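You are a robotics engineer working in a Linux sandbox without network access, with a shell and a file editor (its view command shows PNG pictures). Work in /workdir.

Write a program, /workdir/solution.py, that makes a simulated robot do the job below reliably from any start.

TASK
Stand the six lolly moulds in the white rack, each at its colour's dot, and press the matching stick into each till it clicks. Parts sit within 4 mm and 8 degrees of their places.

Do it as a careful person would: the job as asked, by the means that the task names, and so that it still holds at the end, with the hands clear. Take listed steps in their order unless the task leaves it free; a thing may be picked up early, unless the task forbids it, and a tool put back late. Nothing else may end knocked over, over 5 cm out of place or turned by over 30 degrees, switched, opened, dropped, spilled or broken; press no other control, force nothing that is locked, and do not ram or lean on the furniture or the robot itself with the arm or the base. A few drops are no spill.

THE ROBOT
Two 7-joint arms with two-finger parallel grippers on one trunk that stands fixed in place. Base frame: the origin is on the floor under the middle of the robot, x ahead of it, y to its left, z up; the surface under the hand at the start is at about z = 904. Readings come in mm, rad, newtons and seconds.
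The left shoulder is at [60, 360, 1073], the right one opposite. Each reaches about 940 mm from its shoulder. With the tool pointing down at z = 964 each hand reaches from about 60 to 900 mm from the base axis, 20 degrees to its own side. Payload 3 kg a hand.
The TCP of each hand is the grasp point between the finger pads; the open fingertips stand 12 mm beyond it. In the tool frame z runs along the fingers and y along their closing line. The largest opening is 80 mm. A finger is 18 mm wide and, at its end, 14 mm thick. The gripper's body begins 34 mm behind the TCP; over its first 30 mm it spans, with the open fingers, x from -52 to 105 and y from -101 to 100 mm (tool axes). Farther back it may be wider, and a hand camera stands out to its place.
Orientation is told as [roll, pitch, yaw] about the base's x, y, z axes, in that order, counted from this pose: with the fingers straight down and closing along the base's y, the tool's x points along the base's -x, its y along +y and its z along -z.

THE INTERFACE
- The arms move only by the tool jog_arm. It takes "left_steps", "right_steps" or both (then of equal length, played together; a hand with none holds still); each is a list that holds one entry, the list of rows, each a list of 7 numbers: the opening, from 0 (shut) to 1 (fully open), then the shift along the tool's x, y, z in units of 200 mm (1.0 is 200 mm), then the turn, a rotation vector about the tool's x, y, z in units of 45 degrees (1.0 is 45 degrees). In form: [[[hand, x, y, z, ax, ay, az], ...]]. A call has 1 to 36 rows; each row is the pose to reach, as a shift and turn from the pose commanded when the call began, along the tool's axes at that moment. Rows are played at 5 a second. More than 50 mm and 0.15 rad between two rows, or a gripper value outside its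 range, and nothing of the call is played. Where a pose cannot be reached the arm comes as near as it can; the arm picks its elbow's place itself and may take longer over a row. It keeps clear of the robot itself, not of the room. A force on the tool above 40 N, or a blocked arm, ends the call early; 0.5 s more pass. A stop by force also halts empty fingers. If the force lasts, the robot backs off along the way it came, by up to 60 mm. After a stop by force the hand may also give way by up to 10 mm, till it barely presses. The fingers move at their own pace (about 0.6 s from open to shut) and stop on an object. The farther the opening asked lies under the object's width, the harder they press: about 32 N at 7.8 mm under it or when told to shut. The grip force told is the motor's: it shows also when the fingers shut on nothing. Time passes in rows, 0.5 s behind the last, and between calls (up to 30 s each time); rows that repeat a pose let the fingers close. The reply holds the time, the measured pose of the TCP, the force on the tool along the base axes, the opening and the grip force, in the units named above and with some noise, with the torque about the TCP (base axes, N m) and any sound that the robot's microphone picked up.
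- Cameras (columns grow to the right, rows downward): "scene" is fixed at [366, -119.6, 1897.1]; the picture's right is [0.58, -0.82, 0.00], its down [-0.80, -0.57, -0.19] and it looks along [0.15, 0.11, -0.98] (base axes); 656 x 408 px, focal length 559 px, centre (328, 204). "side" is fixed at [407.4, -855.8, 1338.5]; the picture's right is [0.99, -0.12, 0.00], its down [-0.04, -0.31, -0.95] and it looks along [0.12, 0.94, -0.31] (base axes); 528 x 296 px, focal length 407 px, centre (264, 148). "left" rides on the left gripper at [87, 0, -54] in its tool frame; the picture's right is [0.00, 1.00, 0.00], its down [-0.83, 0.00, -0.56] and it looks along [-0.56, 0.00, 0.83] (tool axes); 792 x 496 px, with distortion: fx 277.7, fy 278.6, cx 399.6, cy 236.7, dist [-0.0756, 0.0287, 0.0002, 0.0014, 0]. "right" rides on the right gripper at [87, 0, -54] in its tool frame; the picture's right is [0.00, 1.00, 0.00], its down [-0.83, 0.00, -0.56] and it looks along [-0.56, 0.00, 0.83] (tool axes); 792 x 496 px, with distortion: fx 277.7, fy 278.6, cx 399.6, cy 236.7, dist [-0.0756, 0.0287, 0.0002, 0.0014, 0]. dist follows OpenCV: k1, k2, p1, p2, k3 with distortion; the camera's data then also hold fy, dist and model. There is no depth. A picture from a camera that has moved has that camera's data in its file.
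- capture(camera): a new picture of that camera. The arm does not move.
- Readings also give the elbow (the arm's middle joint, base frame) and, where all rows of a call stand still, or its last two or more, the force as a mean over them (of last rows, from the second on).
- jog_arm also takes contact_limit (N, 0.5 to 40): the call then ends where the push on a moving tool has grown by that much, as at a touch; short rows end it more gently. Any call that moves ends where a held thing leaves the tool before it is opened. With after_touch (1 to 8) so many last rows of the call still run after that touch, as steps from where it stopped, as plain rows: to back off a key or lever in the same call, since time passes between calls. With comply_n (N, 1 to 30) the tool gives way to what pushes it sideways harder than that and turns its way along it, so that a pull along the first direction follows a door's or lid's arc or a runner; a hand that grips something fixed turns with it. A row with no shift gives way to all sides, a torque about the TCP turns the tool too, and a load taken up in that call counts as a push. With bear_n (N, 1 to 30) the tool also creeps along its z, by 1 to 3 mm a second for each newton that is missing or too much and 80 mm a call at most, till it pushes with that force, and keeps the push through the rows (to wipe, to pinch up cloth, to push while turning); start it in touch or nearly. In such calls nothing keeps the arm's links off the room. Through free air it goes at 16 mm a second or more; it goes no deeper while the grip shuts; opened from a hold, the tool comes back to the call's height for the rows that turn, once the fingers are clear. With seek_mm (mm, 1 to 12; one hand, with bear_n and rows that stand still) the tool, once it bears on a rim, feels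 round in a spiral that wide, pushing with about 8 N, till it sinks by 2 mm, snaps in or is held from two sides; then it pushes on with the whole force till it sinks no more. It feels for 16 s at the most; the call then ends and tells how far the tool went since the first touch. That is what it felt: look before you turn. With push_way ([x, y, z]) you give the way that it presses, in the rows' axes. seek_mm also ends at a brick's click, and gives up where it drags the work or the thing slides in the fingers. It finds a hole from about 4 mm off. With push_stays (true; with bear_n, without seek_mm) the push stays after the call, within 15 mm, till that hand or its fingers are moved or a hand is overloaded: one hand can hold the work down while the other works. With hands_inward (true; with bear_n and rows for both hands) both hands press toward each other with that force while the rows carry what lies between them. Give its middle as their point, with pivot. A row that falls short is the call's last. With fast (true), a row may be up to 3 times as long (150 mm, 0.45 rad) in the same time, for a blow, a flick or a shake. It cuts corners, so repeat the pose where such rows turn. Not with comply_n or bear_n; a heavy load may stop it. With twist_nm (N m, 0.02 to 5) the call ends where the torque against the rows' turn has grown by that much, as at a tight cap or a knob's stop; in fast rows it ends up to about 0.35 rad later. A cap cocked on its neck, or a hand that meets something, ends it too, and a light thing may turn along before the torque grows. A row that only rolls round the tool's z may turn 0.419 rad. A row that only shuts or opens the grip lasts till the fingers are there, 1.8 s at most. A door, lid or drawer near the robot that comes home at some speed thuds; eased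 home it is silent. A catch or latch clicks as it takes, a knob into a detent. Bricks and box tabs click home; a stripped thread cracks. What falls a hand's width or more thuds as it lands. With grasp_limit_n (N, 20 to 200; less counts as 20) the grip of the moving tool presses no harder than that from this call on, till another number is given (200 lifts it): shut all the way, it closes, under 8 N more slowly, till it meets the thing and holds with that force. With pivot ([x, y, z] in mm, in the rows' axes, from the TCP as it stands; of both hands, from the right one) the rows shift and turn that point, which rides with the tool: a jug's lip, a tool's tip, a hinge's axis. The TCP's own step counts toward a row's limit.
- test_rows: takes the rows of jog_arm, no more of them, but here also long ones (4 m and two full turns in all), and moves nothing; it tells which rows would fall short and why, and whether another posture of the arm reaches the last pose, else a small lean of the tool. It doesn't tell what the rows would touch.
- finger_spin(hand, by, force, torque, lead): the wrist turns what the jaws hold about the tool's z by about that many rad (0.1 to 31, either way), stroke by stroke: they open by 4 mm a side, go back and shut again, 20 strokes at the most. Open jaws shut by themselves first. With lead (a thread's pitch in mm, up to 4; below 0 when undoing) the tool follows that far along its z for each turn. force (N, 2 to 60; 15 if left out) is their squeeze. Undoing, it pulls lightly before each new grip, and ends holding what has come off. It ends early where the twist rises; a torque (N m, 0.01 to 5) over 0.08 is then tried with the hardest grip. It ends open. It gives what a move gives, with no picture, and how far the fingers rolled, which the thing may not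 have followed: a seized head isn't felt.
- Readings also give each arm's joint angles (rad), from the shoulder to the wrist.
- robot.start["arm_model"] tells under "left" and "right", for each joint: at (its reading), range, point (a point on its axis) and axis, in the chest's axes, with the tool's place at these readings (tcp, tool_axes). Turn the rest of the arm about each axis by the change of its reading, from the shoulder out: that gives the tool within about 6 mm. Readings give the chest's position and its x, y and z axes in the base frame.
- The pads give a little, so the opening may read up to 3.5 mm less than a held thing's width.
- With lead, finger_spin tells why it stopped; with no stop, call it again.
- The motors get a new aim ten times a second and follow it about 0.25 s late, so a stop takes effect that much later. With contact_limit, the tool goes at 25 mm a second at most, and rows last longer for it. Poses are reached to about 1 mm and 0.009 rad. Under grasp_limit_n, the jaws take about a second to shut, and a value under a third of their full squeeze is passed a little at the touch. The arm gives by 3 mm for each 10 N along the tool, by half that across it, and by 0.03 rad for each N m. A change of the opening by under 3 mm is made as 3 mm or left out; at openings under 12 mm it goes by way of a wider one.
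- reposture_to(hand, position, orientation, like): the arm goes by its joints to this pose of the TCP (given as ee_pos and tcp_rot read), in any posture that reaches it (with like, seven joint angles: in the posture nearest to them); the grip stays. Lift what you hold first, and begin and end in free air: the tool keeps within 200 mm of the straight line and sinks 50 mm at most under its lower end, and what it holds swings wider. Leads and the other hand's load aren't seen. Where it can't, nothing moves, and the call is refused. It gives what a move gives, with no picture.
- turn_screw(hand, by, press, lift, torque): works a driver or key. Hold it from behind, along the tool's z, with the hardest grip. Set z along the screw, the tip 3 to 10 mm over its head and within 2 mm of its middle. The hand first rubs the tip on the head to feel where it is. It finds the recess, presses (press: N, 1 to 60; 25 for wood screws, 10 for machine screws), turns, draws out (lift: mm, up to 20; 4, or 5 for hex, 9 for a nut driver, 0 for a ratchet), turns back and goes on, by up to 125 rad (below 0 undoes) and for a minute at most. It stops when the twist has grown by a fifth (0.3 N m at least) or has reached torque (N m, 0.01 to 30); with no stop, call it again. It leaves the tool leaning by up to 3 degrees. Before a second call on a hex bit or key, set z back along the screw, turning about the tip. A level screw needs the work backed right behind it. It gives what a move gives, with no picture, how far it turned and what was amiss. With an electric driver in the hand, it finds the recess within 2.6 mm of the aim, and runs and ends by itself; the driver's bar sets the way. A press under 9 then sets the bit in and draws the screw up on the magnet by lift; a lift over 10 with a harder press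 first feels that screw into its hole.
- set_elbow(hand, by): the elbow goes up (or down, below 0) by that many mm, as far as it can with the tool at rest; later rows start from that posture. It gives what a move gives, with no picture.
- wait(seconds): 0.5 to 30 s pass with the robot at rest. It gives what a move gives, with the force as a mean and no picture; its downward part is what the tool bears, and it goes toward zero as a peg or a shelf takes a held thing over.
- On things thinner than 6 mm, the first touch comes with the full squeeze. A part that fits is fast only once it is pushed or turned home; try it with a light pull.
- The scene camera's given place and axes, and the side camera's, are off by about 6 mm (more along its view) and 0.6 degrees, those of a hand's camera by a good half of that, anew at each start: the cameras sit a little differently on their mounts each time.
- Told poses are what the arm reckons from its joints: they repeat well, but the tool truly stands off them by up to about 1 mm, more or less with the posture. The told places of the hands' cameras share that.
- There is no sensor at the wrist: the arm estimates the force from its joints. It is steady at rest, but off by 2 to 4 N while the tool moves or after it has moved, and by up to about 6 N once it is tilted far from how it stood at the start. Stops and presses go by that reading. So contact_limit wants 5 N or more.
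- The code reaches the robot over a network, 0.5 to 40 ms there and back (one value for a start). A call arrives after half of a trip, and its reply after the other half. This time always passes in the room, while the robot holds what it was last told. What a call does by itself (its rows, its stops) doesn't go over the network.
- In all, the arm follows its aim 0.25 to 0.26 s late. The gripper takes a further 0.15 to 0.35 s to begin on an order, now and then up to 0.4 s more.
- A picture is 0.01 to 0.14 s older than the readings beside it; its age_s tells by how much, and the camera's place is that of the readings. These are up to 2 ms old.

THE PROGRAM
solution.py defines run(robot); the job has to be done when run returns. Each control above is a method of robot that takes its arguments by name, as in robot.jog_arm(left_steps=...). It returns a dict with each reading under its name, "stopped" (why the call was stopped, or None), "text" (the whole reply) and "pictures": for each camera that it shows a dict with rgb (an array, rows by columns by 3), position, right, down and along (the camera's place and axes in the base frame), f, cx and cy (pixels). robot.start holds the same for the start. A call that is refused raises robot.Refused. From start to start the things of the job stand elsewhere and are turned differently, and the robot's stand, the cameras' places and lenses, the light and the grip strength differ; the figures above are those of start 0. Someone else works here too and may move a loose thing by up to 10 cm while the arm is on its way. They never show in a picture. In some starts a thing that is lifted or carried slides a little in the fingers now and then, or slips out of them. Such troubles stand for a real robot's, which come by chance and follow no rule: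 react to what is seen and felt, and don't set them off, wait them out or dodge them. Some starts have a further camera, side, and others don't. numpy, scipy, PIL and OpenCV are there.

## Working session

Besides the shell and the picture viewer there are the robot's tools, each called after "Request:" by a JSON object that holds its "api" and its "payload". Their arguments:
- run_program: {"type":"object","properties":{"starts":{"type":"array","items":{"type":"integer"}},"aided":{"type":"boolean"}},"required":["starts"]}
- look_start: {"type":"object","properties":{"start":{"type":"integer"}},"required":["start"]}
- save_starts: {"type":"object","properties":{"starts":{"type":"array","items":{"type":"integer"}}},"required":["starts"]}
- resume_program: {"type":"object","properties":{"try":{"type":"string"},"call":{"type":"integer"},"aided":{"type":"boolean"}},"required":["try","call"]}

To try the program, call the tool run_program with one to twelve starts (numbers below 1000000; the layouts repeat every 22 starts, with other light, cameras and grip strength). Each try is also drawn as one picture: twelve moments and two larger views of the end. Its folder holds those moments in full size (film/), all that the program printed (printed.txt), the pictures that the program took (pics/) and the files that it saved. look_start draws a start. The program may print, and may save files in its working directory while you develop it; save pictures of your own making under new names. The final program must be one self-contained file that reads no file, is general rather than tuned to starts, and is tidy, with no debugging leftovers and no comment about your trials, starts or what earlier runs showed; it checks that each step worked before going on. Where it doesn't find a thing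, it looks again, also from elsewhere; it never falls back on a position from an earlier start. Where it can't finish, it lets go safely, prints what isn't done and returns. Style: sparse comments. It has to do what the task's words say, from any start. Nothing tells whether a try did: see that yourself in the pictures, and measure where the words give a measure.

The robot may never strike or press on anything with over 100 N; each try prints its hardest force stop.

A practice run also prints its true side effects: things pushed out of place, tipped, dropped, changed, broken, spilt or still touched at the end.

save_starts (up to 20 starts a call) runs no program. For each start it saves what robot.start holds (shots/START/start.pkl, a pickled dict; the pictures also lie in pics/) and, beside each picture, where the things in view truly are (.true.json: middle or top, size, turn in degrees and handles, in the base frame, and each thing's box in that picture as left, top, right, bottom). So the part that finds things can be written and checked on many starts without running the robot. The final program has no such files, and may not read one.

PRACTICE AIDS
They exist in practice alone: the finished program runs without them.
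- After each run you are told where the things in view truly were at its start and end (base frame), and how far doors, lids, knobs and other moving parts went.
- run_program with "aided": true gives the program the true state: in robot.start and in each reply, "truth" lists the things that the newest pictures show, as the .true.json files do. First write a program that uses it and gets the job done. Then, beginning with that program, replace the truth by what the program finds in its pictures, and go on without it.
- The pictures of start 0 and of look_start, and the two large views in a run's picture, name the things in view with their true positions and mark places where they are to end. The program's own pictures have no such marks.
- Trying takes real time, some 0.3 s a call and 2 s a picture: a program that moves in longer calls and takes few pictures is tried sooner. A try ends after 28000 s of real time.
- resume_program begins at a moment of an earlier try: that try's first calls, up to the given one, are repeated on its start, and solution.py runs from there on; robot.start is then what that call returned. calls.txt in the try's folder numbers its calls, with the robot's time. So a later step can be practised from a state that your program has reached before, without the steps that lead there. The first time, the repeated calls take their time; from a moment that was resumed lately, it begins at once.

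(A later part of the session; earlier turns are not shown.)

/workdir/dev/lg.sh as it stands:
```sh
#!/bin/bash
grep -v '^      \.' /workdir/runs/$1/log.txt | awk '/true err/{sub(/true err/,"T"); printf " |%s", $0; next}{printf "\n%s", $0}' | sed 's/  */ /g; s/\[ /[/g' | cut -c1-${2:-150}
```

```bash
cd /workdir && bash dev/lg.sh 026_start60 240 | sed -n 100,175p; cat src/c_wparts.py
```

```text
529 press -1.0 [-2.5, 3.7, 9.3] True
547 take orange stick right cost 7.2 tilt 3 yaw 149 [0. -7. 27.] w 18.0 op 30
547 hover 0.70 143 [0.3 1. -0.3 -0.1 -0.3 0. ] | T [-0.1 0.2 0.6] tilt 102/102
551 gap 17.8
552 hand 0.81 165 [-0.3 -0. 0.3 0.1 -0.3 0. ] | T [0.6 0.2 0.2] tilt 102/102
557 TROUBLE the right hand did not arrive: stopped in row 8 (right hand): the held thing left the tool; the commanded pose is now the measured one
594 survey [653.9 4.9 914.2] []
594 pressing? red stick 16.0 16.1
594 pressing? blue stick 12.6 11.9
629 take orange stick right cost 3.6 tilt 27 yaw -2 [0. -7. 27.] w 18.0 op 30
629 hover 0.70 87 [0.8 -0.1 -0.3 0.1 0.4 -0.2] | T [0.7 -1.1 0.5] tilt 102/102
633 gap 17.6
634 hand 0.53 33 [-0.5 0. 0.2 -0. 0.3 0. ] | T [1.3 -0.7 -0.3] tilt 101/102
643 put goal cost 2.3 tilt 75 yaw -180 [653.8 85.9 998.2] False
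643 hand 0.45 20 [-0.4 0. -0.6 -0. 0.1 0. ] | T [0.8 -0.6 -0.4] tilt 0/1
649 press -1.4 [-3.5, 2.6, 10.2] True
669 take blue stick left cost 14.8 tilt 10 yaw 1 [0.5 20.6 5.3] w 3.9 op 23
669 hover 0.69 37 [-0.9 -0.7 -0.1 -0.1 -0. 2.3] | T [-0.7 -0.7 0.8] tilt 102/102
673 gap 3.8
675 hand 0.78 118 [0.2 0.1 0.2 -0.4 -2.3 0.6] | T [-0.9 -0.5 1.3] tilt 98/98
681 put stop cost 6.7 tilt 14 yaw -70 [380. -116.1 919.9] False
681 hand 0.78 133 [-0.6 0.2 0.7 -0.1 -0.1 -0.3] | T [-0.5 -0.2 0.6] tilt 102/102
686 refused inf 0.0
693 take blue stick left cost 7.2 tilt 3 yaw -160 [0. 7. 27.] w 18.0 op 30
693 hover 0.82 143 [-0.5 0.5 -0.1 -0.1 -0.1 0.3] | T [-0.5 0.3 0.8] tilt 102/102
696 gap 17.8
698 hand 0.79 180 [-0.2 -0.3 -0.2 -0.3 0.4 -0.3] | T [-0.6 -0.5 -0.3] tilt 102/102
704 put stop cost 6.6 tilt 3 yaw -150 [379.7 3.9 919.9] False
704 hand 0.78 181 [0. 0. -0. -0.1 0. 0. ] | T [-0.8 -0.5 0.8] tilt 102/102
710 put stop cost 6.6 tilt 3 yaw -150 [379.7 3.9 919.9] False
710 hand 0.75 148 [1. 2.7 34.9 -0.8 0. 2.2] | T [-0.7 0.2 0.7] tilt 102/102
715 put stop cost 6.6 tilt 4 yaw -148 [379.7 3.9 919.9] False
715 hand 0.78 126 [1.8 3.6 34.5 -1.4 0.2 2.1] | T [-1.2 0.3 1.3] tilt 102/102
719 put stop cost 6.6 tilt 5 yaw -146 [379.7 3.9 919.9] False
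719 hand 0.77 109 [1. 3.9 33.8 -1.4 0.1 1.8] | T [-0.6 0.3 2. ] tilt 102/102
723 refused inf 0.0
723 refused inf 0.0
734 take blue stick right cost 7.2 tilt 3 yaw 30 [0. 7. 27.] w 18.0 op 30
734 hover 0.78 104 [1.2 -3.3 -0.2 -0.1 0.2 -2.2] | T [-0.1 -0.4 0.7] tilt 102/102
738 gap 17.8
739 hand 0.72 51 [-0.6 -0. -0.2 0. 0.1 -0. ] | T [0.4 0.2 0.1] tilt 102/101
744 put stop cost 6.6 tilt 3 yaw 10 [379.4 123.9 919.9] False
744 hand 0.74 52 [-0.3 0. 0.2 0. 0.1 -0. ] | T [0.9 -0.1 0.1] tilt 102/102
755 take blue stick right cost 3.6 tilt 27 yaw 10 [0. 7. 27.] w 18.0 op 30
755 hover 0.81 86 [0.1 0.3 -0.4 -0. 0.3 -0.2] | T [0.6 -0.9 0.4] tilt 102/102
759 gap 17.6
760 hand 0.59 33 [-0.8 -0. -0.4 -0. 0.3 0. ] | T [1.8 -0.5 -0.1] tilt 101/101
771 put goal cost 2.3 tilt 75 yaw 180 [646.5 -74.5 998.2] False
771 hand 0.52 20 [-0.1 0. -0.3 -0. 0. 0. ] | T [0.7 -0.4 -0.8] tilt 0/0
778 press 4.5 [-6.1, 0.4, 27.1] False
780 press -2.5 [-5.4, 4.5, 39.3] False
788 take blue stick right cost 0.0 tilt 0 yaw 90 [0. 0. 36.] w 12.0 op 24
788 hover 0.54 49 [4.7 7.7 0.8 -0. -0.1 4.7] | T [1.2 8.2 -5.9] tilt 0/0
792 take blue stick right cost 0.0 tilt 0 yaw 94 [0. 0. 36.] w 12.0 op 24
792 hover 0.65 49 [-2.1 -1.2 -0. -0.1 0.1 -4.9] | T [-0.9 7. -5.9] tilt 0/0
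795 gap 11.5
797 press 0.6 [-0.3, 0.6, 7.8] False
799 press 0.6 [-0.8, 0.3, 2.0] False
808 take red stick right cost 16.5 tilt 13 yaw 11 [-0.3 -21.6 5.3] w 3.9 op 16
808 hover 0.69 41 [-0.6 0.4 -0. 0. -0. 1.7] | T [-0.2 0.3 0.8] tilt 102/102
812 gap 3.8
814 hand 0.78 130 [-1. -0.3 0.7 1.1 -1.4 -0.3] | T [0.3 -0.1 -0.3] tilt 102/102
822 put stop cost 9.5 tilt 13 yaw -20 [379.4 123.9 919.9] False
822 hand 0.78 128 [-0.3 0.2 0.2 -0.2 -0. 0.1] | T [0.5 -0.3 -0.4] tilt 102/102
836 take red stick right cost 6.5 tilt 27 yaw 70 [0. -7. 27.] w 18.0 op 30
836 hover 0.78 85 [-0.8 0.4 -0.6 -0.3 0.1 -0.2] | T [0.7 0.3 0.3] tilt 102/102
840 gap 17.8
841 hand 0.47 33 [-0.5 -0. -0.2 0. 0.2 -0. ] | T [0.8 0.1 -0.6] tilt 101/101
852 put goal cost 5.4 tilt 75 yaw -180 [653.1 139.8 998.2] False
852 hand 0.34 22 [1.2 0. 1.2 -0. -0.1 0. ] | T [2.3 -0.6 -5.6] tilt 0/0
858 press -1.8 [-2.3, 3.3, 8.5] False
860 press -6.7 [-2.3, 3.3, 18.5] True
901 survey [652.9 4.9 914.2] []
# ---------------------------------------------------------------- the parts

VOXEL = 4.0
FREE, LEVEL = (30, 30, 30, 0.5, 0.5, 0.5), (5, 5, 0.3, 0.005, 0.005, 0.2)


def colour_clouds(views, solids, points):
    """For each colour, the points that have it in nearly all pictures which show them."""
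    labels = np.full((len(views), len(points)), -1, np.int8)
    for view, row in zip(views, labels):
        tints = np.stack([cv2.dilate(tint, np.ones((2, 2))) for tint in view.tints])
        pixels = view.project(points)
        seen = view.inside(pixels)
        column, line = np.round(pixels[seen]).astype(int).T
        row[seen] = np.where(tints.max(0) > 0.5, tints.argmax(0), 6)[line, column]
    hits = np.stack([(labels == colour).sum(0) for colour in range(6)])
    some = np.flatnonzero(hits.max(0) >= 2)
    some = some[solids.distance(points[some]) > 1]
    labels, points = labels[:, some], points[some]
    for view, row in zip(views, labels):
        row[~view.shows(points, solids)] = -1
    clouds = []
    for colour in range(6):
        hit = (labels == colour).sum(0)
        miss = (labels == 6).sum(0) + 0.3 * ((labels >= 0) & (labels < 6) & (labels != colour)).sum(0)
        evidence = hit / (hit + 2 * miss + 0.7)
        clouds.append((points[(evidence > 0.5) & (hit >= 2)], evidence[(evidence > 0.5) & (hit >= 2)]))
    return clouds


def heaps(points, evidence):
    """The connected heaps among grid points, strongest first."""
    if not len(points):
        return []
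    cells = np.round((points - points.min(0)) / VOXEL).astype(int)
    filled = np.zeros(cells.max(0) + 1, bool)
    filled[tuple(cells.T)] = True
    label = ndimage.label(filled, np.ones((3, 3, 3)))[0][tuple(cells.T)]
    mass = np.bincount(label, evidence - 0.45)
    return [(points[label == k], evidence[label == k]) for k in np.argsort(-mass)[:4] if mass[k] > 10]


def guesses(shape, points, evidence):
    """Unlike poses in which the shape fills the heap and leaves little of it around."""
    weights = (evidence - 0.45) ** 2
    middle = np.average(points, 0, weights)
    corner = np.round((middle - points[0]) / VOXEL) * VOXEL + points[0] - 30 * VOXEL
    cells = np.round((points - corner) / VOXEL).astype(int)
    within = ((cells >= 0) & (cells <= 60)).all(1)
    volume = np.zeros((61, 61, 61), np.float32)
    volume[tuple(cells[within].T)] = evidence[within] ** 2
    strides, shifts = np.array([61 * 61, 61, 1]), grid(*[np.arange(-3, 4)] * 3).reshape(-1, 3)
    shifts = shifts[norm(shifts) < 3.5]
    long = np.linalg.eigh(np.cov(points.T, aweights=weights))[1][:, 2]
    ways = unit(np.random.default_rng(0).normal(size=(260, 3)))
    ways = np.vstack([ways[np.abs(ways @ long) > 0.8], long, -long])
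    leaning = (frame(ways, (0.6, 0.8, 0.01))[:, None] @ about(EZ, np.arange(0, 180, 22.5))).reshape(-1, 3, 3)
    for R in (leaning, shape.lying(slice(None), 10)):
        score = 0
        for probes, sign in ((shape.core, 1), (shape.shell, -1)):
            cells = np.round((probes - shape.core.mean(0)) @ R.transpose(0, 2, 1) / VOXEL).astype(int) + 30
            score = score + sign * volume.ravel()[(cells @ strides)[..., None] + shifts @ strides].mean(1)
        poses = pose(corner + (30 + shifts[score.argmax(1)]) * VOXEL - R @ shape.core.mean(0), R)
        score = score.max(1)
        for _ in range(3):
            best = poses[score.argmax()]
            score[(R[:, :, 2] @ best[:3, 2] > 0.85) & (np.abs(R[:, :, 0] @ best[:3, 0]) > 0.8)] = -9
            yield best


def near_rim(view, T):
    """The edge behind which a close camera looks into the dark of a mould."""
    ends = apply(T, [(0, 0, 40), (0, 0, -40)])
    toward = view.pose[:3, 3] - ends[0]
    if norm(toward) > 170 or unit(toward) @ T[:3, 2] < 0.15:
        return np.zeros((0, 3)), np.zeros((0, 2))
    points, normals = outline(view, [MOUTH], T, 2)
    near = normals @ unit(np.diff(view.project(ends), axis=0)[0]) > 0.6
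    return points[near], normals[near]


def best_of(fits):
    return max(fits, key=lambda fit: fit.agreement, default=Fit(None, 0.0, 0))


class Part:
    def __init__(self, shape, colour):
        self.shape, self.colour, self.name = shape, colour, '%s %s' % (COLOURS[colour], shape.name)
        self.T, self.clicked, self.doubted, self.tries = None, False, False, 0
        self.detours = []   # holds that have led to a stop instead of the goal

    def solids(self):
        return boxes() if self.T is None else self.shape.solids.at(self.T)


class Scene:
    """What is known of the counter and the things on it."""

    def __init__(self, rack):
        self.rack, self.slots = rack, None
        self.kitchen = self.board = rack @ inv(RACK_ON_BOARD)
        self.snags = []     # tool poses at which something went wrong
        self.parts = [Part(shape, colour) for shape in (MOULD, STICK) for colour in range(6)]

    def partner(self, part):
        return self.parts[self.parts.index(part) - 6]

    def surfaces(self):
        return (COUNTER + SCALE).at(self.kitchen) + BOARD.at(self.board)

    def things(self, without=None):
        return sum((part.solids() for part in self.parts if part is not without),
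                   NEIGHBOURS.at(self.kitchen) + HOLDERS.at(self.board))

    def obstacles(self, without=None):
        return self.things(without) + RACK.at(self.rack)

    def goal(self, part):
        return self.rack @ pose((0, SLOT_Y[self.slots[part.colour]], part.shape.height), about(EZ, 90))

    def in_place(self, part, slack=1.0):
        if part.T is None:
            return False
        distance, angle = apart(self.goal(part), np.stack([part.T, part.T @ HALF_TURN]))
        return distance[0] < 4 * slack and angle.min() < np.radians(8) * slack

    def socketed(self, part):
        """Whether the part stands in a holder or in the rack, where it jams if it is turned."""
        sockets = HOLDERS.at(self.board) + RACK.at(self.rack)
        return part.T[2, 2] > 0.97 and sockets.distance(apply(part.T, [(0, 0, -34)]))[0] < 3

    def done(self, part):
        return self.in_place(part) and (part.shape is MOULD or part.clicked)

    def study_rack(self, views):
        """Measure the cameras on the rack, and read its dots."""
        self.rack = calibrate(views, self.rack, self.things())
        self.kitchen = self.board = self.rack @ inv(RACK_ON_BOARD)
        balance_white(views, self.rack, self.things())
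        self.slots = read_dots(views, self.rack, self.things())

    def follow_rack(self, views, start=None, reaches=(5, 3, 1.5, 1)):
        """Update the rack's pose, and that of the parts in it; false if it is not where it should show."""
        start, solids = self.rack if start is None else start, self.things()
        fit = refine(lambda T, reach: [edges for view in views for edges in rack_edges(view, T, solids, reach)],
                     start, (reaches[0], reaches[0], 0.01, 1e-4, 1e-4, reaches[0] / 200), start, reaches)
        if fit.agreement > 0.4 and fit.seen > 40:
            for part in filter(self.in_place, self.parts):
                part.T = fit.T @ inv(self.rack) @ part.T
            self.rack = fit.T
            if apart(self.board @ RACK_ON_BOARD, self.rack)[0] > 12:
                self.board = self.rack @ inv(RACK_ON_BOARD)
        return fit.agreement > 0.25 or fit.seen < 80

    def fit(self, part, T, views, spread=FREE, axes=None, reaches=(6, 4, 2, 2)):
        solids, alike = self.obstacles(part), self.partner(part).solids()

        def edges_at(now, reach):
            found = []
            for view in views:
                eye, lines = view.pose[:3, 3], [(*outline(view, part.shape.pieces, now, 4), view.tints[part.colour], 16)]
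                if part.shape is MOULD:
                    lines.append((*near_rim(view, now), view.darkness, 0))
                for points, normals, belongs, run in lines:
                    shown = view.shows(points, solids) & ~alike.hide(eye, 2 * points - eye)
                    if shown.sum() >= 6:
                        found.append(Edges(view, points[shown], normals[shown], belongs, reach, run))
            return found

        return refine(edges_at, T, spread, pose(T[:3, 3]) if axes is None else axes, reaches)

    def missing(self, part, views):
        """Whether the pictures show the part's place without its colour."""
        points, solids, tints = apply(part.T, part.shape.core), self.obstacles(part).grown(5), []
        for view in views:
            pixels = view.project(points)
            tints.extend(sample(view.tints[part.colour], pixels)[view.shows(points, solids) & view.inside(pixels, 30)])
        return len(tints) > 40 and np.mean(tints) < 0.04

    def measure(self, part, view):
        """The part's pose from one close picture; it may have shifted or turned, or lie the other way round."""
        spread, R = (3, 3, 0.5, 0.012, 0.012, 0.08), part.T[:3, :3]
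        best = self.fit(part, part.T, [view], spread, reaches=(4, 3, 2, 1.5))
        turns = np.array([*(about(EZ, [-18, 0, 18, 180]) @ R), R @ about(EX, 180)])
        starts = pose(part.T[:3, 3] + grid([-9, 0, 9], [-9, 0, 9], [0]).reshape(-1, 1, 3), turns).reshape(-1, 4, 4)
        moved = best_of(self.fit(part, T, [view], spread) for T in starts if best.agreement < 0.62)
        return self.settled(part, moved, [view]) if moved.agreement > best.agreement + 0.14 else best

    def in_hand(self, part, T, view, play):
        """The pose of the held part. A slide or a turn needs clear evidence, above all if the part is seen end-on."""
        def fit(start, shift, angle):
            return self.fit(part, start, [view], (shift, 0.4, shift, 0.01 + play / 2, angle, 0.01 + play), view.tool,
                            (2 * shift + 1, shift + 1, 2, 1.5))

        down = unit(view.tool[:3, :3] @ (-view.tool[2, :3] * (1, 0, 1)) + 1e-6)
        best = fit(T, 1 + 10 * play, 0.01 + play)
        end_on = abs(unit(view.pose[:3, 3] - T[:3, 3]) @ T[:3, 2]) > 0.9
        for angles, drops, margin, doubt in (([0], (5, 11, 17, 23, 30), 0.1, 0.7),
                                             ((-45, -30, -16, -7, 7, 16, 30, 45), (0, 9, 19), 0.17 - play, 0.5 + 2.5 * play)):
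            if best.agreement < (0.28 if end_on else doubt):
                turned = view.tool @ pose(R=about(EY, angles)) @ inv(view.tool) @ T
                found = best_of(fit(shifted(start, drop * down), 3, 0.01 if len(angles) == 1 else 0.08)
                                for start in turned for drop in drops)
                best = found if found.agreement > best.agreement + margin else best
        return best

    def settled(self, part, fit, views):
        """The fit, bettered by letting the part rest as it would on a level surface, if the pictures agree."""
        ups = part.shape.ups(fit.T)
        up = ups[ups[:, 2].argmax()]
        if up[2] < np.cos(np.radians(12)):
            return fit
        T = pose(fit.T[:3, 3], turn(np.cross(up, EZ)) @ fit.T[:3, :3])
        gap = self.surfaces().distance(apply(T, part.shape.corners)).min()
        lands = gap < (3.5 if T[2, 2] > 0.9 else 10)
        resting = self.fit(part, raised(T, -gap * lands), views, LEVEL[:2] + (0.3 if lands else 3,) + LEVEL[3:])
        return resting if resting.agreement > fit.agreement - (0.12 if gap < -1.5 else 0.04) else fit

    def plausible(self, part, fit):
        if fit.agreement < 0.4 or fit.seen < 30:
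            return False
        corners, partner = apply(fit.T, part.shape.corners), self.partner(part)
        sunk = -NEIGHBOURS.at(self.kitchen).distance(apply(fit.T, part.shape.core)).min()
        borne = (self.surfaces() + self.obstacles(part)).distance(corners).min() < 8
        return borne and sunk < 10 and (partner.T is None or norm(partner.T[:3, 3] - fit.T[:3, 3]) > 18)

    def search(self, part, heap, views):
        best = best_of(self.fit(part, T, views, reaches=(9, 7, 4, 2)) for T in guesses(part.shape, *heap))
        if best.agreement < 0.25:
            return best
        turns = np.array([np.eye(3), about(EX, 180), about(EZ, 45), about(EZ, 90), about(EZ, 135)])
        return self.settled(part, best_of(self.fit(part, T, views) for T in best.T @ pose(R=turns)), views)

    def locate(self, views):
        """Confirm the parts whose poses are known, and search for the others."""
        self.confirm(views, 0.45)
        if all(part.T is not None for part in self.parts):
            return
        points = grid(np.arange(-380, 300, VOXEL), np.arange(-440, 440, VOXEL), np.arange(3, 145, VOXEL))
        clouds = colour_clouds(views, self.obstacles(), points.reshape(-1, 3) + self.kitchen[:3, 3])
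        for least in (0.55, 0.4):
            for part in self.parts:
                if part.T is None:
                    points, evidence = clouds[part.colour]
                    free = (self.obstacles() + self.partner(part).solids().grown(4)).distance(points) > 1
                    fits = (self.search(part, heap, views) for heap in heaps(points[free], evidence[free]))
                    best = best_of(fit for fit in fits if self.plausible(part, fit))
                    part.T = best.T if best.agreement > least else None
        self.confirm(views, 0.35)

    def confirm(self, views, least):
        for part in self.parts[::-1]:
            part.clicked = part.clicked and not self.missing(part, views)
            if part.clicked or (part.shape is MOULD and self.in_place(self.partner(part), 3)):
                part.T = self.goal(part)
            elif part.T is not None:
                fit = self.settled(part, self.fit(part, part.T, views, (8, 8, 8, 0.2, 0.2, 0.2)), views)
                part.T = fit.T if fit.agreement > least else None
                if part.shape is MOULD and self.in_place(part, 1.5):
                    part.T = self.goal(part)
```

```bash
cd /workdir && cat src/e_motion.py src/z_debug.py; cat dev/t_tr.py
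```

```text
# ---------------------------------------------------------------- moving

class Trouble(Exception):
    """A step that did not work out."""


def effort(swings):
    """Rows needed between neighbouring swings at full speed."""
    steps = np.diff(swings, axis=-2)
    return np.maximum(norm(steps[..., :3]) / 44, norm(steps[..., 3:]) / 0.13)


def curve(controls, t):
    t = np.asarray(t)[:, None]
    return np.hstack([(1 - t) ** 3, 3 * t * (1 - t) ** 2, 3 * t * t * (1 - t), t ** 3]) @ controls


def paced(swings, speed):
    """Poses for the rows along a way, starting and ending gently."""
    along = np.r_[0, np.cumsum(effort(swings) / speed + 1e-9)]
    count = int(np.ceil(along[-1] + 1.8))
    steps = np.minimum(1, 0.36 * np.minimum(np.arange(count) + 1, count - np.arange(count)) + 0.02)
    marks = np.cumsum(steps) / steps.sum() * along[-1]
    return from_swing(np.column_stack([np.interp(marks, along, column) for column in swings.T]))


def subdivided(start, poses, length, angle):
    rows = []
    for A, B in zip([start, *poses], poses):
        rows.extend(blend(A, B, np.linspace(0, 1, int(max(np.divide(apart(A, B), (length, angle)))) + 2)[1:]))
    return np.array(rows)


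def withdrawn(tool, height, slant=0.0):
    """The tool lifted by this height; with a slant it also backs off along its axis after the first 14 mm."""
    back = -tool[..., :3, 2] * (1, 1, 0) / np.maximum(-tool[..., 2, 2, None], 0.7)
    return shifted(raised(tool, height), slant * np.maximum(np.asarray(height) - 14, 0)[..., None] * back)


class Body:
    """The robot's arms and cameras."""

    def __init__(self, robot):
        self.robot, self.state = robot, robot.start
        self.mounts = {name: Mount() for name in HANDS + ('scene', 'side')}
        chest = pose(self.state['chest position'], frame(self.state['chest axes'][2], self.state['chest axes'][0]))
        self.arms = {hand: Arm(self.state['arm_model'][hand], chest) for hand in HANDS}
        self.opening = dict.fromkeys(HANDS, 80.0)
        self.aims = {hand: self.tool(hand) for hand in HANDS}
        self.random, self.clicked = np.random.default_rng(0), False

    def tool(self, hand):
        R = Rotation.from_euler('xyz', self.state[hand + '_tcp_rot']).as_matrix() @ TOOL_DOWN
        return pose(self.state[hand + '_ee_pos'], R)

    def joints(self, hand):
        return np.array(self.state[hand + '_joint angles'])

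    def gap(self, hand):
        return float(self.state[hand + '_finger_gap'])

    def push(self, hand):
        return self.state[hand + '_wrist_force'][2]

    def solids(self, hand):
        return self.arms[hand].solids(self.joints(hand)) + gripper(self.gap(hand)).at(self.tool(hand))

    def view(self, camera, picture):
        robot = sum((self.solids(hand) for hand in HANDS if hand != camera), boxes())
        return View(camera, picture, self.mounts[camera], robot, self.gap(camera) if camera in HANDS else 0)

    def look(self, camera):
        view = self.view(camera, self.robot.capture(camera=camera)['pictures'][camera])
        if camera in HANDS:
            self.aims[camera] = view.tool
        return view

    def play(self, hand, poses, opening=None, **options):
        """Go through the poses; returns why the move stopped early, if it did."""
        if opening is not None:
            self.opening[hand] = float(np.clip(opening, 0, 80))
        poses = subdivided(self.aims[hand], poses, 49, 0.147)
        for rows in np.array_split(poses, -(-len(poses) // 36)):
            steps = inv(self.aims[hand]) @ rows
            steps = np.c_[np.full(len(rows), self.opening[hand] / 80), steps[:, :3, 3] / 200,
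                          rotvec(steps[:, :3, :3]) / (np.pi / 4)]
            try:
                self.state = self.robot.jog_arm(**{hand + '_steps': [steps.tolist()]}, **options)
            except self.robot.Refused as refusal:
                raise Trouble('a move was refused: %s' % refusal)
            self.clicked |= any(sound in str(self.state.get('heard')) for sound in ('click', 'snap'))
            trace(self, hand, rows, options)  #D
            distance, angle = apart(self.tool(hand), rows[-1])
            followed = (distance < 12 and angle < 0.05) or self.push(hand) > 12
            self.aims[hand] = rows[-1] if followed and not self.state['stopped'] else self.tool(hand)
            if self.state['stopped']:
                return self.state['stopped']
        return None

    def creep(self, hand, poses, force):
        """Go slowly from pose to pose, up to a touch of this force; gives the height left to go."""
        self.play(hand, subdivided(self.aims[hand], poses, 8, 0.08), contact_limit=force)
        return (self.tool(hand) - poses[-1])[2, 3]

    def descend(self, hand, goal, force, slant=0.0, hop=0.0):
        """Hop up a little if asked, line up over the goal and sink to it."""
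        start = raised(self.aims[hand], hop)
        drop = start[2, 3] - goal[2, 3]
        way = withdrawn(goal, np.array([drop, 14, 0] if slant else [drop, 0]), slant)
        return self.creep(hand, [start, *way] if hop else way, force)

    def rise(self, hand, height, slant=0.0, speed=0.3):
        way = to_swing(withdrawn(self.aims[hand], np.linspace(0, height, 30), slant))
        self.follow(hand, way, speed)

    def grip(self, hand, opening):
        self.play(hand, self.aims[hand][None], opening)

    def straighten(self, hand, carried, world):
        """The elbow creeps round with every move; bring it back if the way there is free."""
        arm, q, T = self.arms[hand], self.joints(hand), self.aims[hand]
        (ideal,), (strain,) = arm.reach(T[None], arm.rest)
        if np.isfinite(strain) and np.abs(ideal - q).max() > 0.4:
            joints = np.linspace(q, ideal, 15)
            tools = arm.forward(joints)
            room = np.minimum(carried.at(tools).clearance(world, 70), arm.solids(joints).clearance(world, 70))
            sway = apart(tools[0], tools)[0].max()
            trace_posture(self, hand, ideal, room.min(), sway)  #D
            if room.min() > min(6 + sway / 2, max(25, sway / 2.5)):
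                angles = Rotation.from_matrix(T[:3, :3] @ TOOL_DOWN).as_euler('xyz')
                with contextlib.suppress(self.robot.Refused):
                    self.state = self.robot.reposture_to(hand=hand, position=T[:3, 3].tolist(),
                                                         orientation=angles.tolist(), like=ideal.tolist())
                    trace(self, hand, T[None], self.joints(hand) - ideal)  #D
                    if self.state['stopped']:
                        raise Trouble(self.state['stopped'])

    def route(self, hand, q, goal, carried, world):
        """A free, smooth way from the posture q to the goal: its swings and the joints at its end."""
        arm = self.arms[hand]
        start, end = arm.swing(arm.forward(q)), arm.swing(goal)
        for count, spread in ((40, 1.0), (160, 1.8)):
            ends = np.tile(end, (count, 1))
            ends[count * 3 // 4:, 5] -= 2 * np.pi * np.sign(end[5] - start[5]) * (abs(end[5] - start[5]) > 1.5)
            controls = start + np.linspace(0, 1, 4)[:, None] * (ends - start)[:, None]
            inner, chance = controls[1:, 1:3], self.random.random((6, count - 1, 2))
            inner[..., :3] += (np.stack([start, end])[:, :3] - inner[..., :3]) * chance[0, ..., None]
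            inner[..., 3:] += (np.stack([start, end])[:, 3:] - inner[..., 3:]) * (chance[1, ..., None] * 2 - 1)
            inner[..., 0] -= 150 * spread * chance[2] ** 2
            inner[..., 1] += 50 * spread * (chance[3] - chance[4])
            inner[..., 2] += 110 * spread * (chance[5] - 0.1)
            length = effort(curve(controls, np.linspace(0, 1, 20))).sum(-1)
            swings = curve(controls, np.linspace(0, 1, int(np.clip(2 * length[0], 12, 60))))
            poses = from_swing(swings)
            joints, strain = arm.track(q, poses)
            strain[:, :2] = np.minimum(strain[:, :2], 2)
            cost = length + 4 * strain.max(1) + 4 * strain[:, -1]
            good = np.isfinite(cost)
            if good.any():
                room = np.minimum(carried.at(poses[good]).clearance(world, 30),
                                  arm.solids(joints[good]).clearance(world, 30))
                least = np.minimum(8, np.minimum(room[:, 0], np.maximum(room[:, -1], 3)) - 1)
                cost[good] += np.where(room.min(1) > least, 25 * ((1 - room / 30) ** 2).mean(1)
                                       + 25 * (1 - room.min(1) / 30), np.inf)
                best = cost.argmin()
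                if np.isfinite(cost[best]):
                    return curve(controls[best], np.linspace(0, 1, 80)), joints[best, -1]
        return None

    def follow(self, hand, way, speed, opening=None):
        poses = paced(way, speed)
        stopped = self.play(hand, poses, opening)
        distance, angle = apart(self.tool(hand), poses[-1])
        if stopped or distance > 8 or angle > 0.06:
            raise Trouble('the %s hand did not arrive: %s' % (hand, stopped))




import pickle, time
np.set_printoptions(precision=1, suppress=True, linewidth=200)
LOG, KEPT, T0, TROUBLES = [], [], time.time(), []
def note(job, *a):
    line = '%d %s' % (job.body.state['time'], ' '.join(str(x) for x in a))
    LOG.append(line)
    open('log.txt', 'a').write(line + '\n')
    if a[0] in ('TROUBLE', 'moved?'): print(line[:200])
def trace(body, hand, rows, options):
    s = body.state
    body.calls = getattr(body, 'calls', 0) + 1
    open('log.txt', 'a').write('      . %.1f %s n%d %s e%s F%s g%.1f %s %s\n' % (s['time'], hand[0], len(rows), rows[-1][:3, 3].round(), (body.tool(hand) - rows[-1])[:3, 3], np.array(s[hand + '_wrist_force']), body.gap(hand), (s['stopped'] or '')[:90] + ' '.join('!!' + l[:160] for l in s.get('text', '').split('\n') if 'leant' in l or 'reach' in l), s.get('heard') or ('' if isinstance(options, dict) else np.abs(options).max().round(2))))
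def trace_posture(body, hand, ideal, room, sway):
    open('log.txt', 'a').write('      . drift %.2f room %.0f sway %.0f\n' % (np.abs(ideal - body.joints(hand)).max(), room, sway))
def desc(T):
    s = to_swing(T); return 'tilt %.0f yaw %.0f' % (np.degrees(norm(s[3:5])), np.degrees(s[5]))
def offset(A, B):
    return np.r_[B[:3, 3] - A[:3, 3], np.degrees(rotvec(B[:3, :3] @ A[:3, :3].T))]
def keep(job, kind, views, part=None, T=None):
    sc = job.scene
    rec = dict(kind=kind, time=job.body.state['time'], part=part and sc.parts.index(part), T=T, rack=sc.rack, kitchen=sc.kitchen, board=sc.board, slots=sc.slots,
               parts=[p.T for p in sc.parts], load=job.load and (job.load.hand, job.load.hold, job.load.width),
               truth=TRUTH.copy(), state={k: v for k, v in job.body.state.items() if k not in ('pictures', 'text', 'arm_model')},
               views=[] if kind == 'check' else [dict(name=v.name, jpg=cv2.imencode('.png', v.rgb)[1] if False else cv2.imencode('.jpg', v.rgb[..., ::-1], [cv2.IMWRITE_JPEG_QUALITY, 97, cv2.IMWRITE_JPEG_SAMPLING_FACTOR, 0x111111])[1], gap=v.gap, told=v.told, focal=v.focal, centre=v.centre, dist=v.dist,
                           offset=v.mount.offset, white=v.mount.white, robot=(v.robot.T, v.robot.half, v.robot.radius)) for v in views])
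    if part is not None and part.name in TRUTH and kind != 'check':
        t = TRUTH[part.name]; open('log.txt', 'a').write('        true err %s tilt %.0f/%s\n' % (T[:3, 3] - t['centre'], np.degrees(np.arccos(np.clip(T[2, 2], -1, 1))), t.get('tilt')))
    with open('kept.pkl', 'ab') as f: pickle.dump(rec, f)
def DEBUG_STOP(job):
    TROUBLES.append(1); return len(TROUBLES) >= MAXT
def finish(job):
    print('sim %d real %d cpu %d' % (job.body.state['time'], time.time() - T0, time.process_time()))
MAXT = 12
TRUTH = {}
_run = run
def run(robot):
    class Spy:
        def __getattr__(self, name): return getattr(robot, name)
        def capture(self, camera):
            r = robot.capture(camera=camera)
            for t in r.get('truth', []): TRUTH[t['name'].replace('lolly ', '')] = t
            return r
    _run(Spy())
from k import *
np.set_printoptions(precision=1,suppress=True,linewidth=200)
R=records(sys.argv[1]); a,b=float(sys.argv[2]),float(sys.argv[3])
for r in R:
    if a<=r['time']<=b and r['kind']!='check':
        print(r['time'],r['kind'],r['rack'][:3,3],np.degrees(rotvec(r['rack'][:3,:3]))[2].round(1),' '.join('%s%s'%(k[0]+k.split()[1][0],np.round(v['centre']).astype(int).tolist()) for k,v in sorted(r['truth'].items()) if k.endswith(sys.argv[4]) and k.split()[0] in COLOURS))
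print([k for k in R[-1]['truth']])
```

```bash
cd /workdir && awk '($1+0>=765 && $1+0<=805) || ($1=="." && $2+0>=765 && $2+0<=803)' runs/026_start60/log.txt | cut -c1-220; awk '($1+0>=850 && $1+0<=865) || ($1=="." && $2+0>=850 && $2+0<=865)' runs/026_start60/log.txt | cut -c1-220; cd dev; python t_tr.py 026_start60 740 910 stick;  python t_tr.py 026_start60 740 910 mould
```

```text
      . 771.6 r n36 [ 640.  -74. 1103.] e[ 0.3 -0.1 -0.1] F[-3.   2.7  1.3] g17.6  
771   put goal cost 2.3 tilt 75 yaw 180 [646.5 -74.5 998.2] False
771   hand 0.52 20 [-0.1  0.  -0.3 -0.   0.   0. ]
      . 774.1 r n8 [ 641.  -74. 1051.] e[-1.1 -0.3 23.3] F[-3.2  2.9  4.2] g17.6 stopped in row 7 (right hand): the force on the tool changed by as much as was asked; the  
      . 776.2 r n6 [ 641.  -74. 1051.] e[-0.3 -0.  -0.3] F[-3.4  1.6  0.9] g17.6  
      . 778.6 r n9 [ 641.  -74. 1022.] e[0.5 0.5 8.5] F[-6.1  0.4 27.1] g17.6  
778   press 4.5 [-6.1, 0.4, 27.1] False
      . 780.6 r n7 [ 641.  -74. 1010.] e[ 1.6 -0.  13.5] F[-5.4  4.5 39.3] g16.9  
780   press -2.5 [-5.4, 4.5, 39.3] False
      . 781.3 r n1 [ 642.  -74. 1024.] e[0.  0.4 0.2] F[-2.9  3.7  2.7] g16.9  
      . 782.3 r n1 [ 642.  -74. 1024.] e[-0.1  0.3  0.1] F[-2.9  3.5  1. ] g29.9  
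      . 783.8 r n5 [ 642.  -74. 1077.] e[-0.5  0.1 -0.2] F[-3.8  2.3  0.7] g29.9  
      . 788.2 r n18 [ 647.  -75. 1075.] e[-0.9  0.1 -0.4] F[-0.4  0.9  0.7] g23.9  
788 take blue stick right cost 0.0 tilt 0 yaw 90 [ 0.  0. 36.] w 12.0 op 24
788   hover 0.54 49 [ 4.7  7.7  0.8 -0.  -0.1  4.7]
      . 792.0 r n3 [ 651.  -67. 1076.] e[ 0.5 -0.   0. ] F[-0.4  0.3 -1.2] g23.9  
792 take blue stick right cost 0.0 tilt 0 yaw 94 [ 0.  0. 36.] w 12.0 op 24
792   hover 0.65 49 [-2.1 -1.2 -0.  -0.1  0.1 -4.9]
      . 794.7 r n8 [ 649.  -68. 1035.] e[-1.1  0.3  0. ] F[-0.1  0.9  0.6] g23.9  
      . 795.9 r n1 [ 649.  -68. 1035.] e[-1.1  0.3  0. ] F[0.  1.  0.6] g11.5  
795   gap 11.5
      . 797.2 r n4 [ 649.  -68. 1030.] e[-0.7  0.6  4.6] F[-0.3  0.6  7.8] g11.5  
797   press 0.6 [-0.3, 0.6, 7.8] False
      . 799.3 r n7 [ 649.  -68. 1018.] e[-0.4  1.1 16.6] F[-0.8  0.3  2. ] g11.5 stopped in row 7 (right hand): the force on the tool changed by as much as was asked; the  
799   press 0.6 [-0.8, 0.3, 2.0] False
      . 800.6 r n1 [ 649.  -67. 1035.] e[-0.7 -1.1 -0.9] F[-1.5  1.1 -1.6] g24.5  
      . 801.9 r n4 [ 649.  -67. 1076.] e[-0.6 -1.2 -1.1] F[ 0.   0.  -1.9] g24.5  
      . 852.6 r n27 [ 646.  140. 1109.] e[ 0.6 -0.1 -0.2] F[-4.   3.   1.5] g17.1  
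852   put goal cost 5.4 tilt 75 yaw -180 [653.1 139.8 998.2] False
852   hand 0.34 22 [ 1.2  0.   1.2 -0.  -0.1  0. ]
      . 855.8 r n9 [ 647.  139. 1050.] e[-1.6 -0.  -0.3] F[-2.5  2.6  2.7] g17.1  
      . 858.2 r n9 [ 647.  139. 1021.] e[-1.8  0.5  2.2] F[-2.3  3.3  8.5] g17.1  
858   press -1.8 [-2.3, 3.3, 8.5] False
      . 860.3 r n7 [ 647.  139. 1009.] e[-1.7  0.8  9.3] F[-2.3  3.3 18.5] g17.1  snap
860   press -6.7 [-2.3, 3.3, 18.5] True
      . 861.0 r n1 [ 645.  139. 1019.] e[-1.4  0.   0.2] F[-1.7  2.7  1.9] g17.1  
      . 862.2 r n1 [ 645.  139. 1019.] e[-1.7 -0.1 -0.8] F[-2.9  3.4  2.3] g30.1  
      . 863.9 r n6 [ 645.  139. 1108.] e[-2.1  0.   0. ] F[-3.4  2.5 -0.4] g30.1  
744.6 hand [647.2   6.5 914.2] -0.5 bs[378, 124, 955] gs[655, -22, 998] os[653, 85, 998] ps[654, -129, 998] rs[573, -74, 929] ys[653, 31, 998]
755.8 hover [647.2   6.5 914.2] -0.5 bs[379, 125, 919] gs[655, -22, 998] os[653, 85, 998] ps[654, -129, 998] rs[573, -74, 929] ys[653, 31, 998]
760.9 hand [647.2   6.5 914.2] -0.5 bs[368, 123, 955] gs[655, -22, 998] os[653, 85, 998] ps[654, -129, 998] rs[573, -74, 929] ys[653, 31, 998]
771.6 hand [647.2   6.5 914.2] -0.5 bs[647, -74, 1076] gs[655, -22, 998] os[653, 85, 998] ps[654, -129, 998] rs[573, -74, 929] ys[653, 31, 998]
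788.2 hover [647.2   6.5 914.2] -0.5 bs[650, -75, 1005] gs[655, -22, 998] os[654, 85, 998] ps[654, -129, 998] rs[573, -74, 929] ys[653, 31, 998]
792.0 hover [654.3   4.7 914.2] 0.2 bs[650, -75, 1005] gs[655, -22, 998] os[654, 85, 998] ps[654, -129, 998] rs[573, -74, 929] ys[653, 31, 998]
808.5 hover [654.2   5.2 914.2] 0.2 bs[649, -75, 1005] gs[655, -22, 998] os[654, 85, 998] ps[654, -129, 998] rs[573, -74, 929] ys[654, 31, 998]
814.4 hand [654.2   6.3 914.2] 0.7 bs[649, -75, 1005] gs[655, -22, 998] os[654, 85, 998] ps[654, -129, 998] rs[578, -87, 1006] ys[654, 31, 998]
822.3 hand [653.7   4.8 914.2] 0.3 bs[649, -75, 1005] gs[655, -22, 998] os[654, 85, 998] ps[654, -129, 998] rs[380, 124, 955] ys[654, 31, 998]
836.6 hover [653.7   4.8 914.2] 0.3 bs[649, -75, 1005] gs[655, -22, 998] os[654, 85, 998] ps[654, -129, 998] rs[378, 124, 919] ys[654, 31, 998]
841.8 hand [653.7   4.8 914.2] 0.3 bs[649, -75, 1005] gs[655, -22, 998] os[654, 85, 998] ps[654, -129, 998] rs[375, 114, 955] ys[654, 31, 998]
852.6 hand [653.7   4.8 914.2] 0.3 bs[649, -75, 1005] gs[655, -22, 998] os[654, 85, 998] ps[654, -129, 998] rs[654, 140, 1088] ys[654, 31, 998]
901.0 survey [652.9   4.9 914.2] 0.5 bs[648, -75, 1005] gs[654, -22, 998] os[652, 86, 998] ps[654, -129, 998] rs[652, 139, 998] ys[652, 31, 998]
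['red mould', 'orange mould', 'yellow mould', 'green mould', 'blue mould', 'purple mould', 'red stick', 'orange stick', 'yellow stick', 'green stick', 'blue stick', 'purple stick', 'toaster', 'rack', 'drying board', 'dial', 'toaster lever', 'toaster browning dial', 'toaster cancel button', 'kitchen scale tare button', 'mug', 'teapot lid', 'kitchen scale', 'teapot', 'kitchen timer', 'kettle switch', 'measuring jug']
744.6 hand [647.2   6.5 914.2] -0.5 bm[654, -76, 961] gm[655, -21, 961] om[654, 85, 961] pm[654, -130, 961] rm[654, 139, 961] ym[653, 31, 961]
755.8 hover [647.2   6.5 914.2] -0.5 bm[654, -76, 961] gm[655, -21, 961] om[654, 85, 961] pm[654, -130, 961] rm[654, 139, 961] ym[653, 31, 961]
760.9 hand [647.2   6.5 914.2] -0.5 bm[654, -76, 961] gm[655, -21, 961] om[654, 85, 961] pm[654, -130, 961] rm[654, 139, 961] ym[653, 31, 961]
771.6 hand [647.2   6.5 914.2] -0.5 bm[654, -76, 961] gm[655, -21, 961] om[654, 85, 961] pm[654, -130, 961] rm[654, 139, 961] ym[653, 31, 961]
788.2 hover [647.2   6.5 914.2] -0.5 bm[655, -76, 961] gm[655, -21, 961] om[654, 85, 961] pm[654, -130, 961] rm[654, 139, 961] ym[654, 31, 961]
792.0 hover [654.3   4.7 914.2] 0.2 bm[655, -76, 961] gm[655, -21, 961] om[654, 85, 961] pm[654, -130, 961] rm[654, 139, 961] ym[654, 31, 961]
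808.5 hover [654.2   5.2 914.2] 0.2 bm[654, -77, 961] gm[655, -21, 961] om[654, 85, 961] pm[654, -130, 961] rm[654, 139, 961] ym[654, 31, 961]
814.4 hand [654.2   6.3 914.2] 0.7 bm[654, -77, 961] gm[655, -21, 961] om[654, 85, 961] pm[654, -130, 961] rm[654, 139, 961] ym[654, 31, 961]
822.3 hand [653.7   4.8 914.2] 0.3 bm[654, -77, 961] gm[655, -21, 961] om[654, 85, 961] pm[654, -130, 961] rm[654, 139, 961] ym[654, 31, 961]
836.6 hover [653.7   4.8 914.2] 0.3 bm[654, -77, 961] gm[655, -21, 961] om[654, 85, 961] pm[654, -130, 961] rm[654, 139, 961] ym[654, 31, 961]
841.8 hand [653.7   4.8 914.2] 0.3 bm[654, -77, 961] gm[655, -21, 961] om[654, 85, 961] pm[654, -130, 961] rm[654, 139, 961] ym[654, 31, 961]
852.6 hand [653.7   4.8 914.2] 0.3 bm[654, -77, 961] gm[655, -21, 961] om[654, 85, 961] pm[654, -130, 961] rm[654, 139, 961] ym[654, 31, 961]
901.0 survey [652.9   4.9 914.2] 0.5 bm[653, -77, 961] gm[654, -21, 961] om[652, 85, 961] pm[654, -129, 961] rm[652, 139, 961] ym[652, 31, 961]
['red mould', 'orange mould', 'yellow mould', 'green mould', 'blue mould', 'purple mould', 'red stick', 'orange stick', 'yellow stick', 'green stick', 'blue stick', 'purple stick', 'toaster', 'rack', 'drying board', 'dial', 'toaster lever', 'toaster browning dial', 'toaster cancel button', 'kitchen scale tare button', 'mug', 'teapot lid', 'kitchen scale', 'teapot', 'kitchen timer', 'kettle switch', 'measuring jug']
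```

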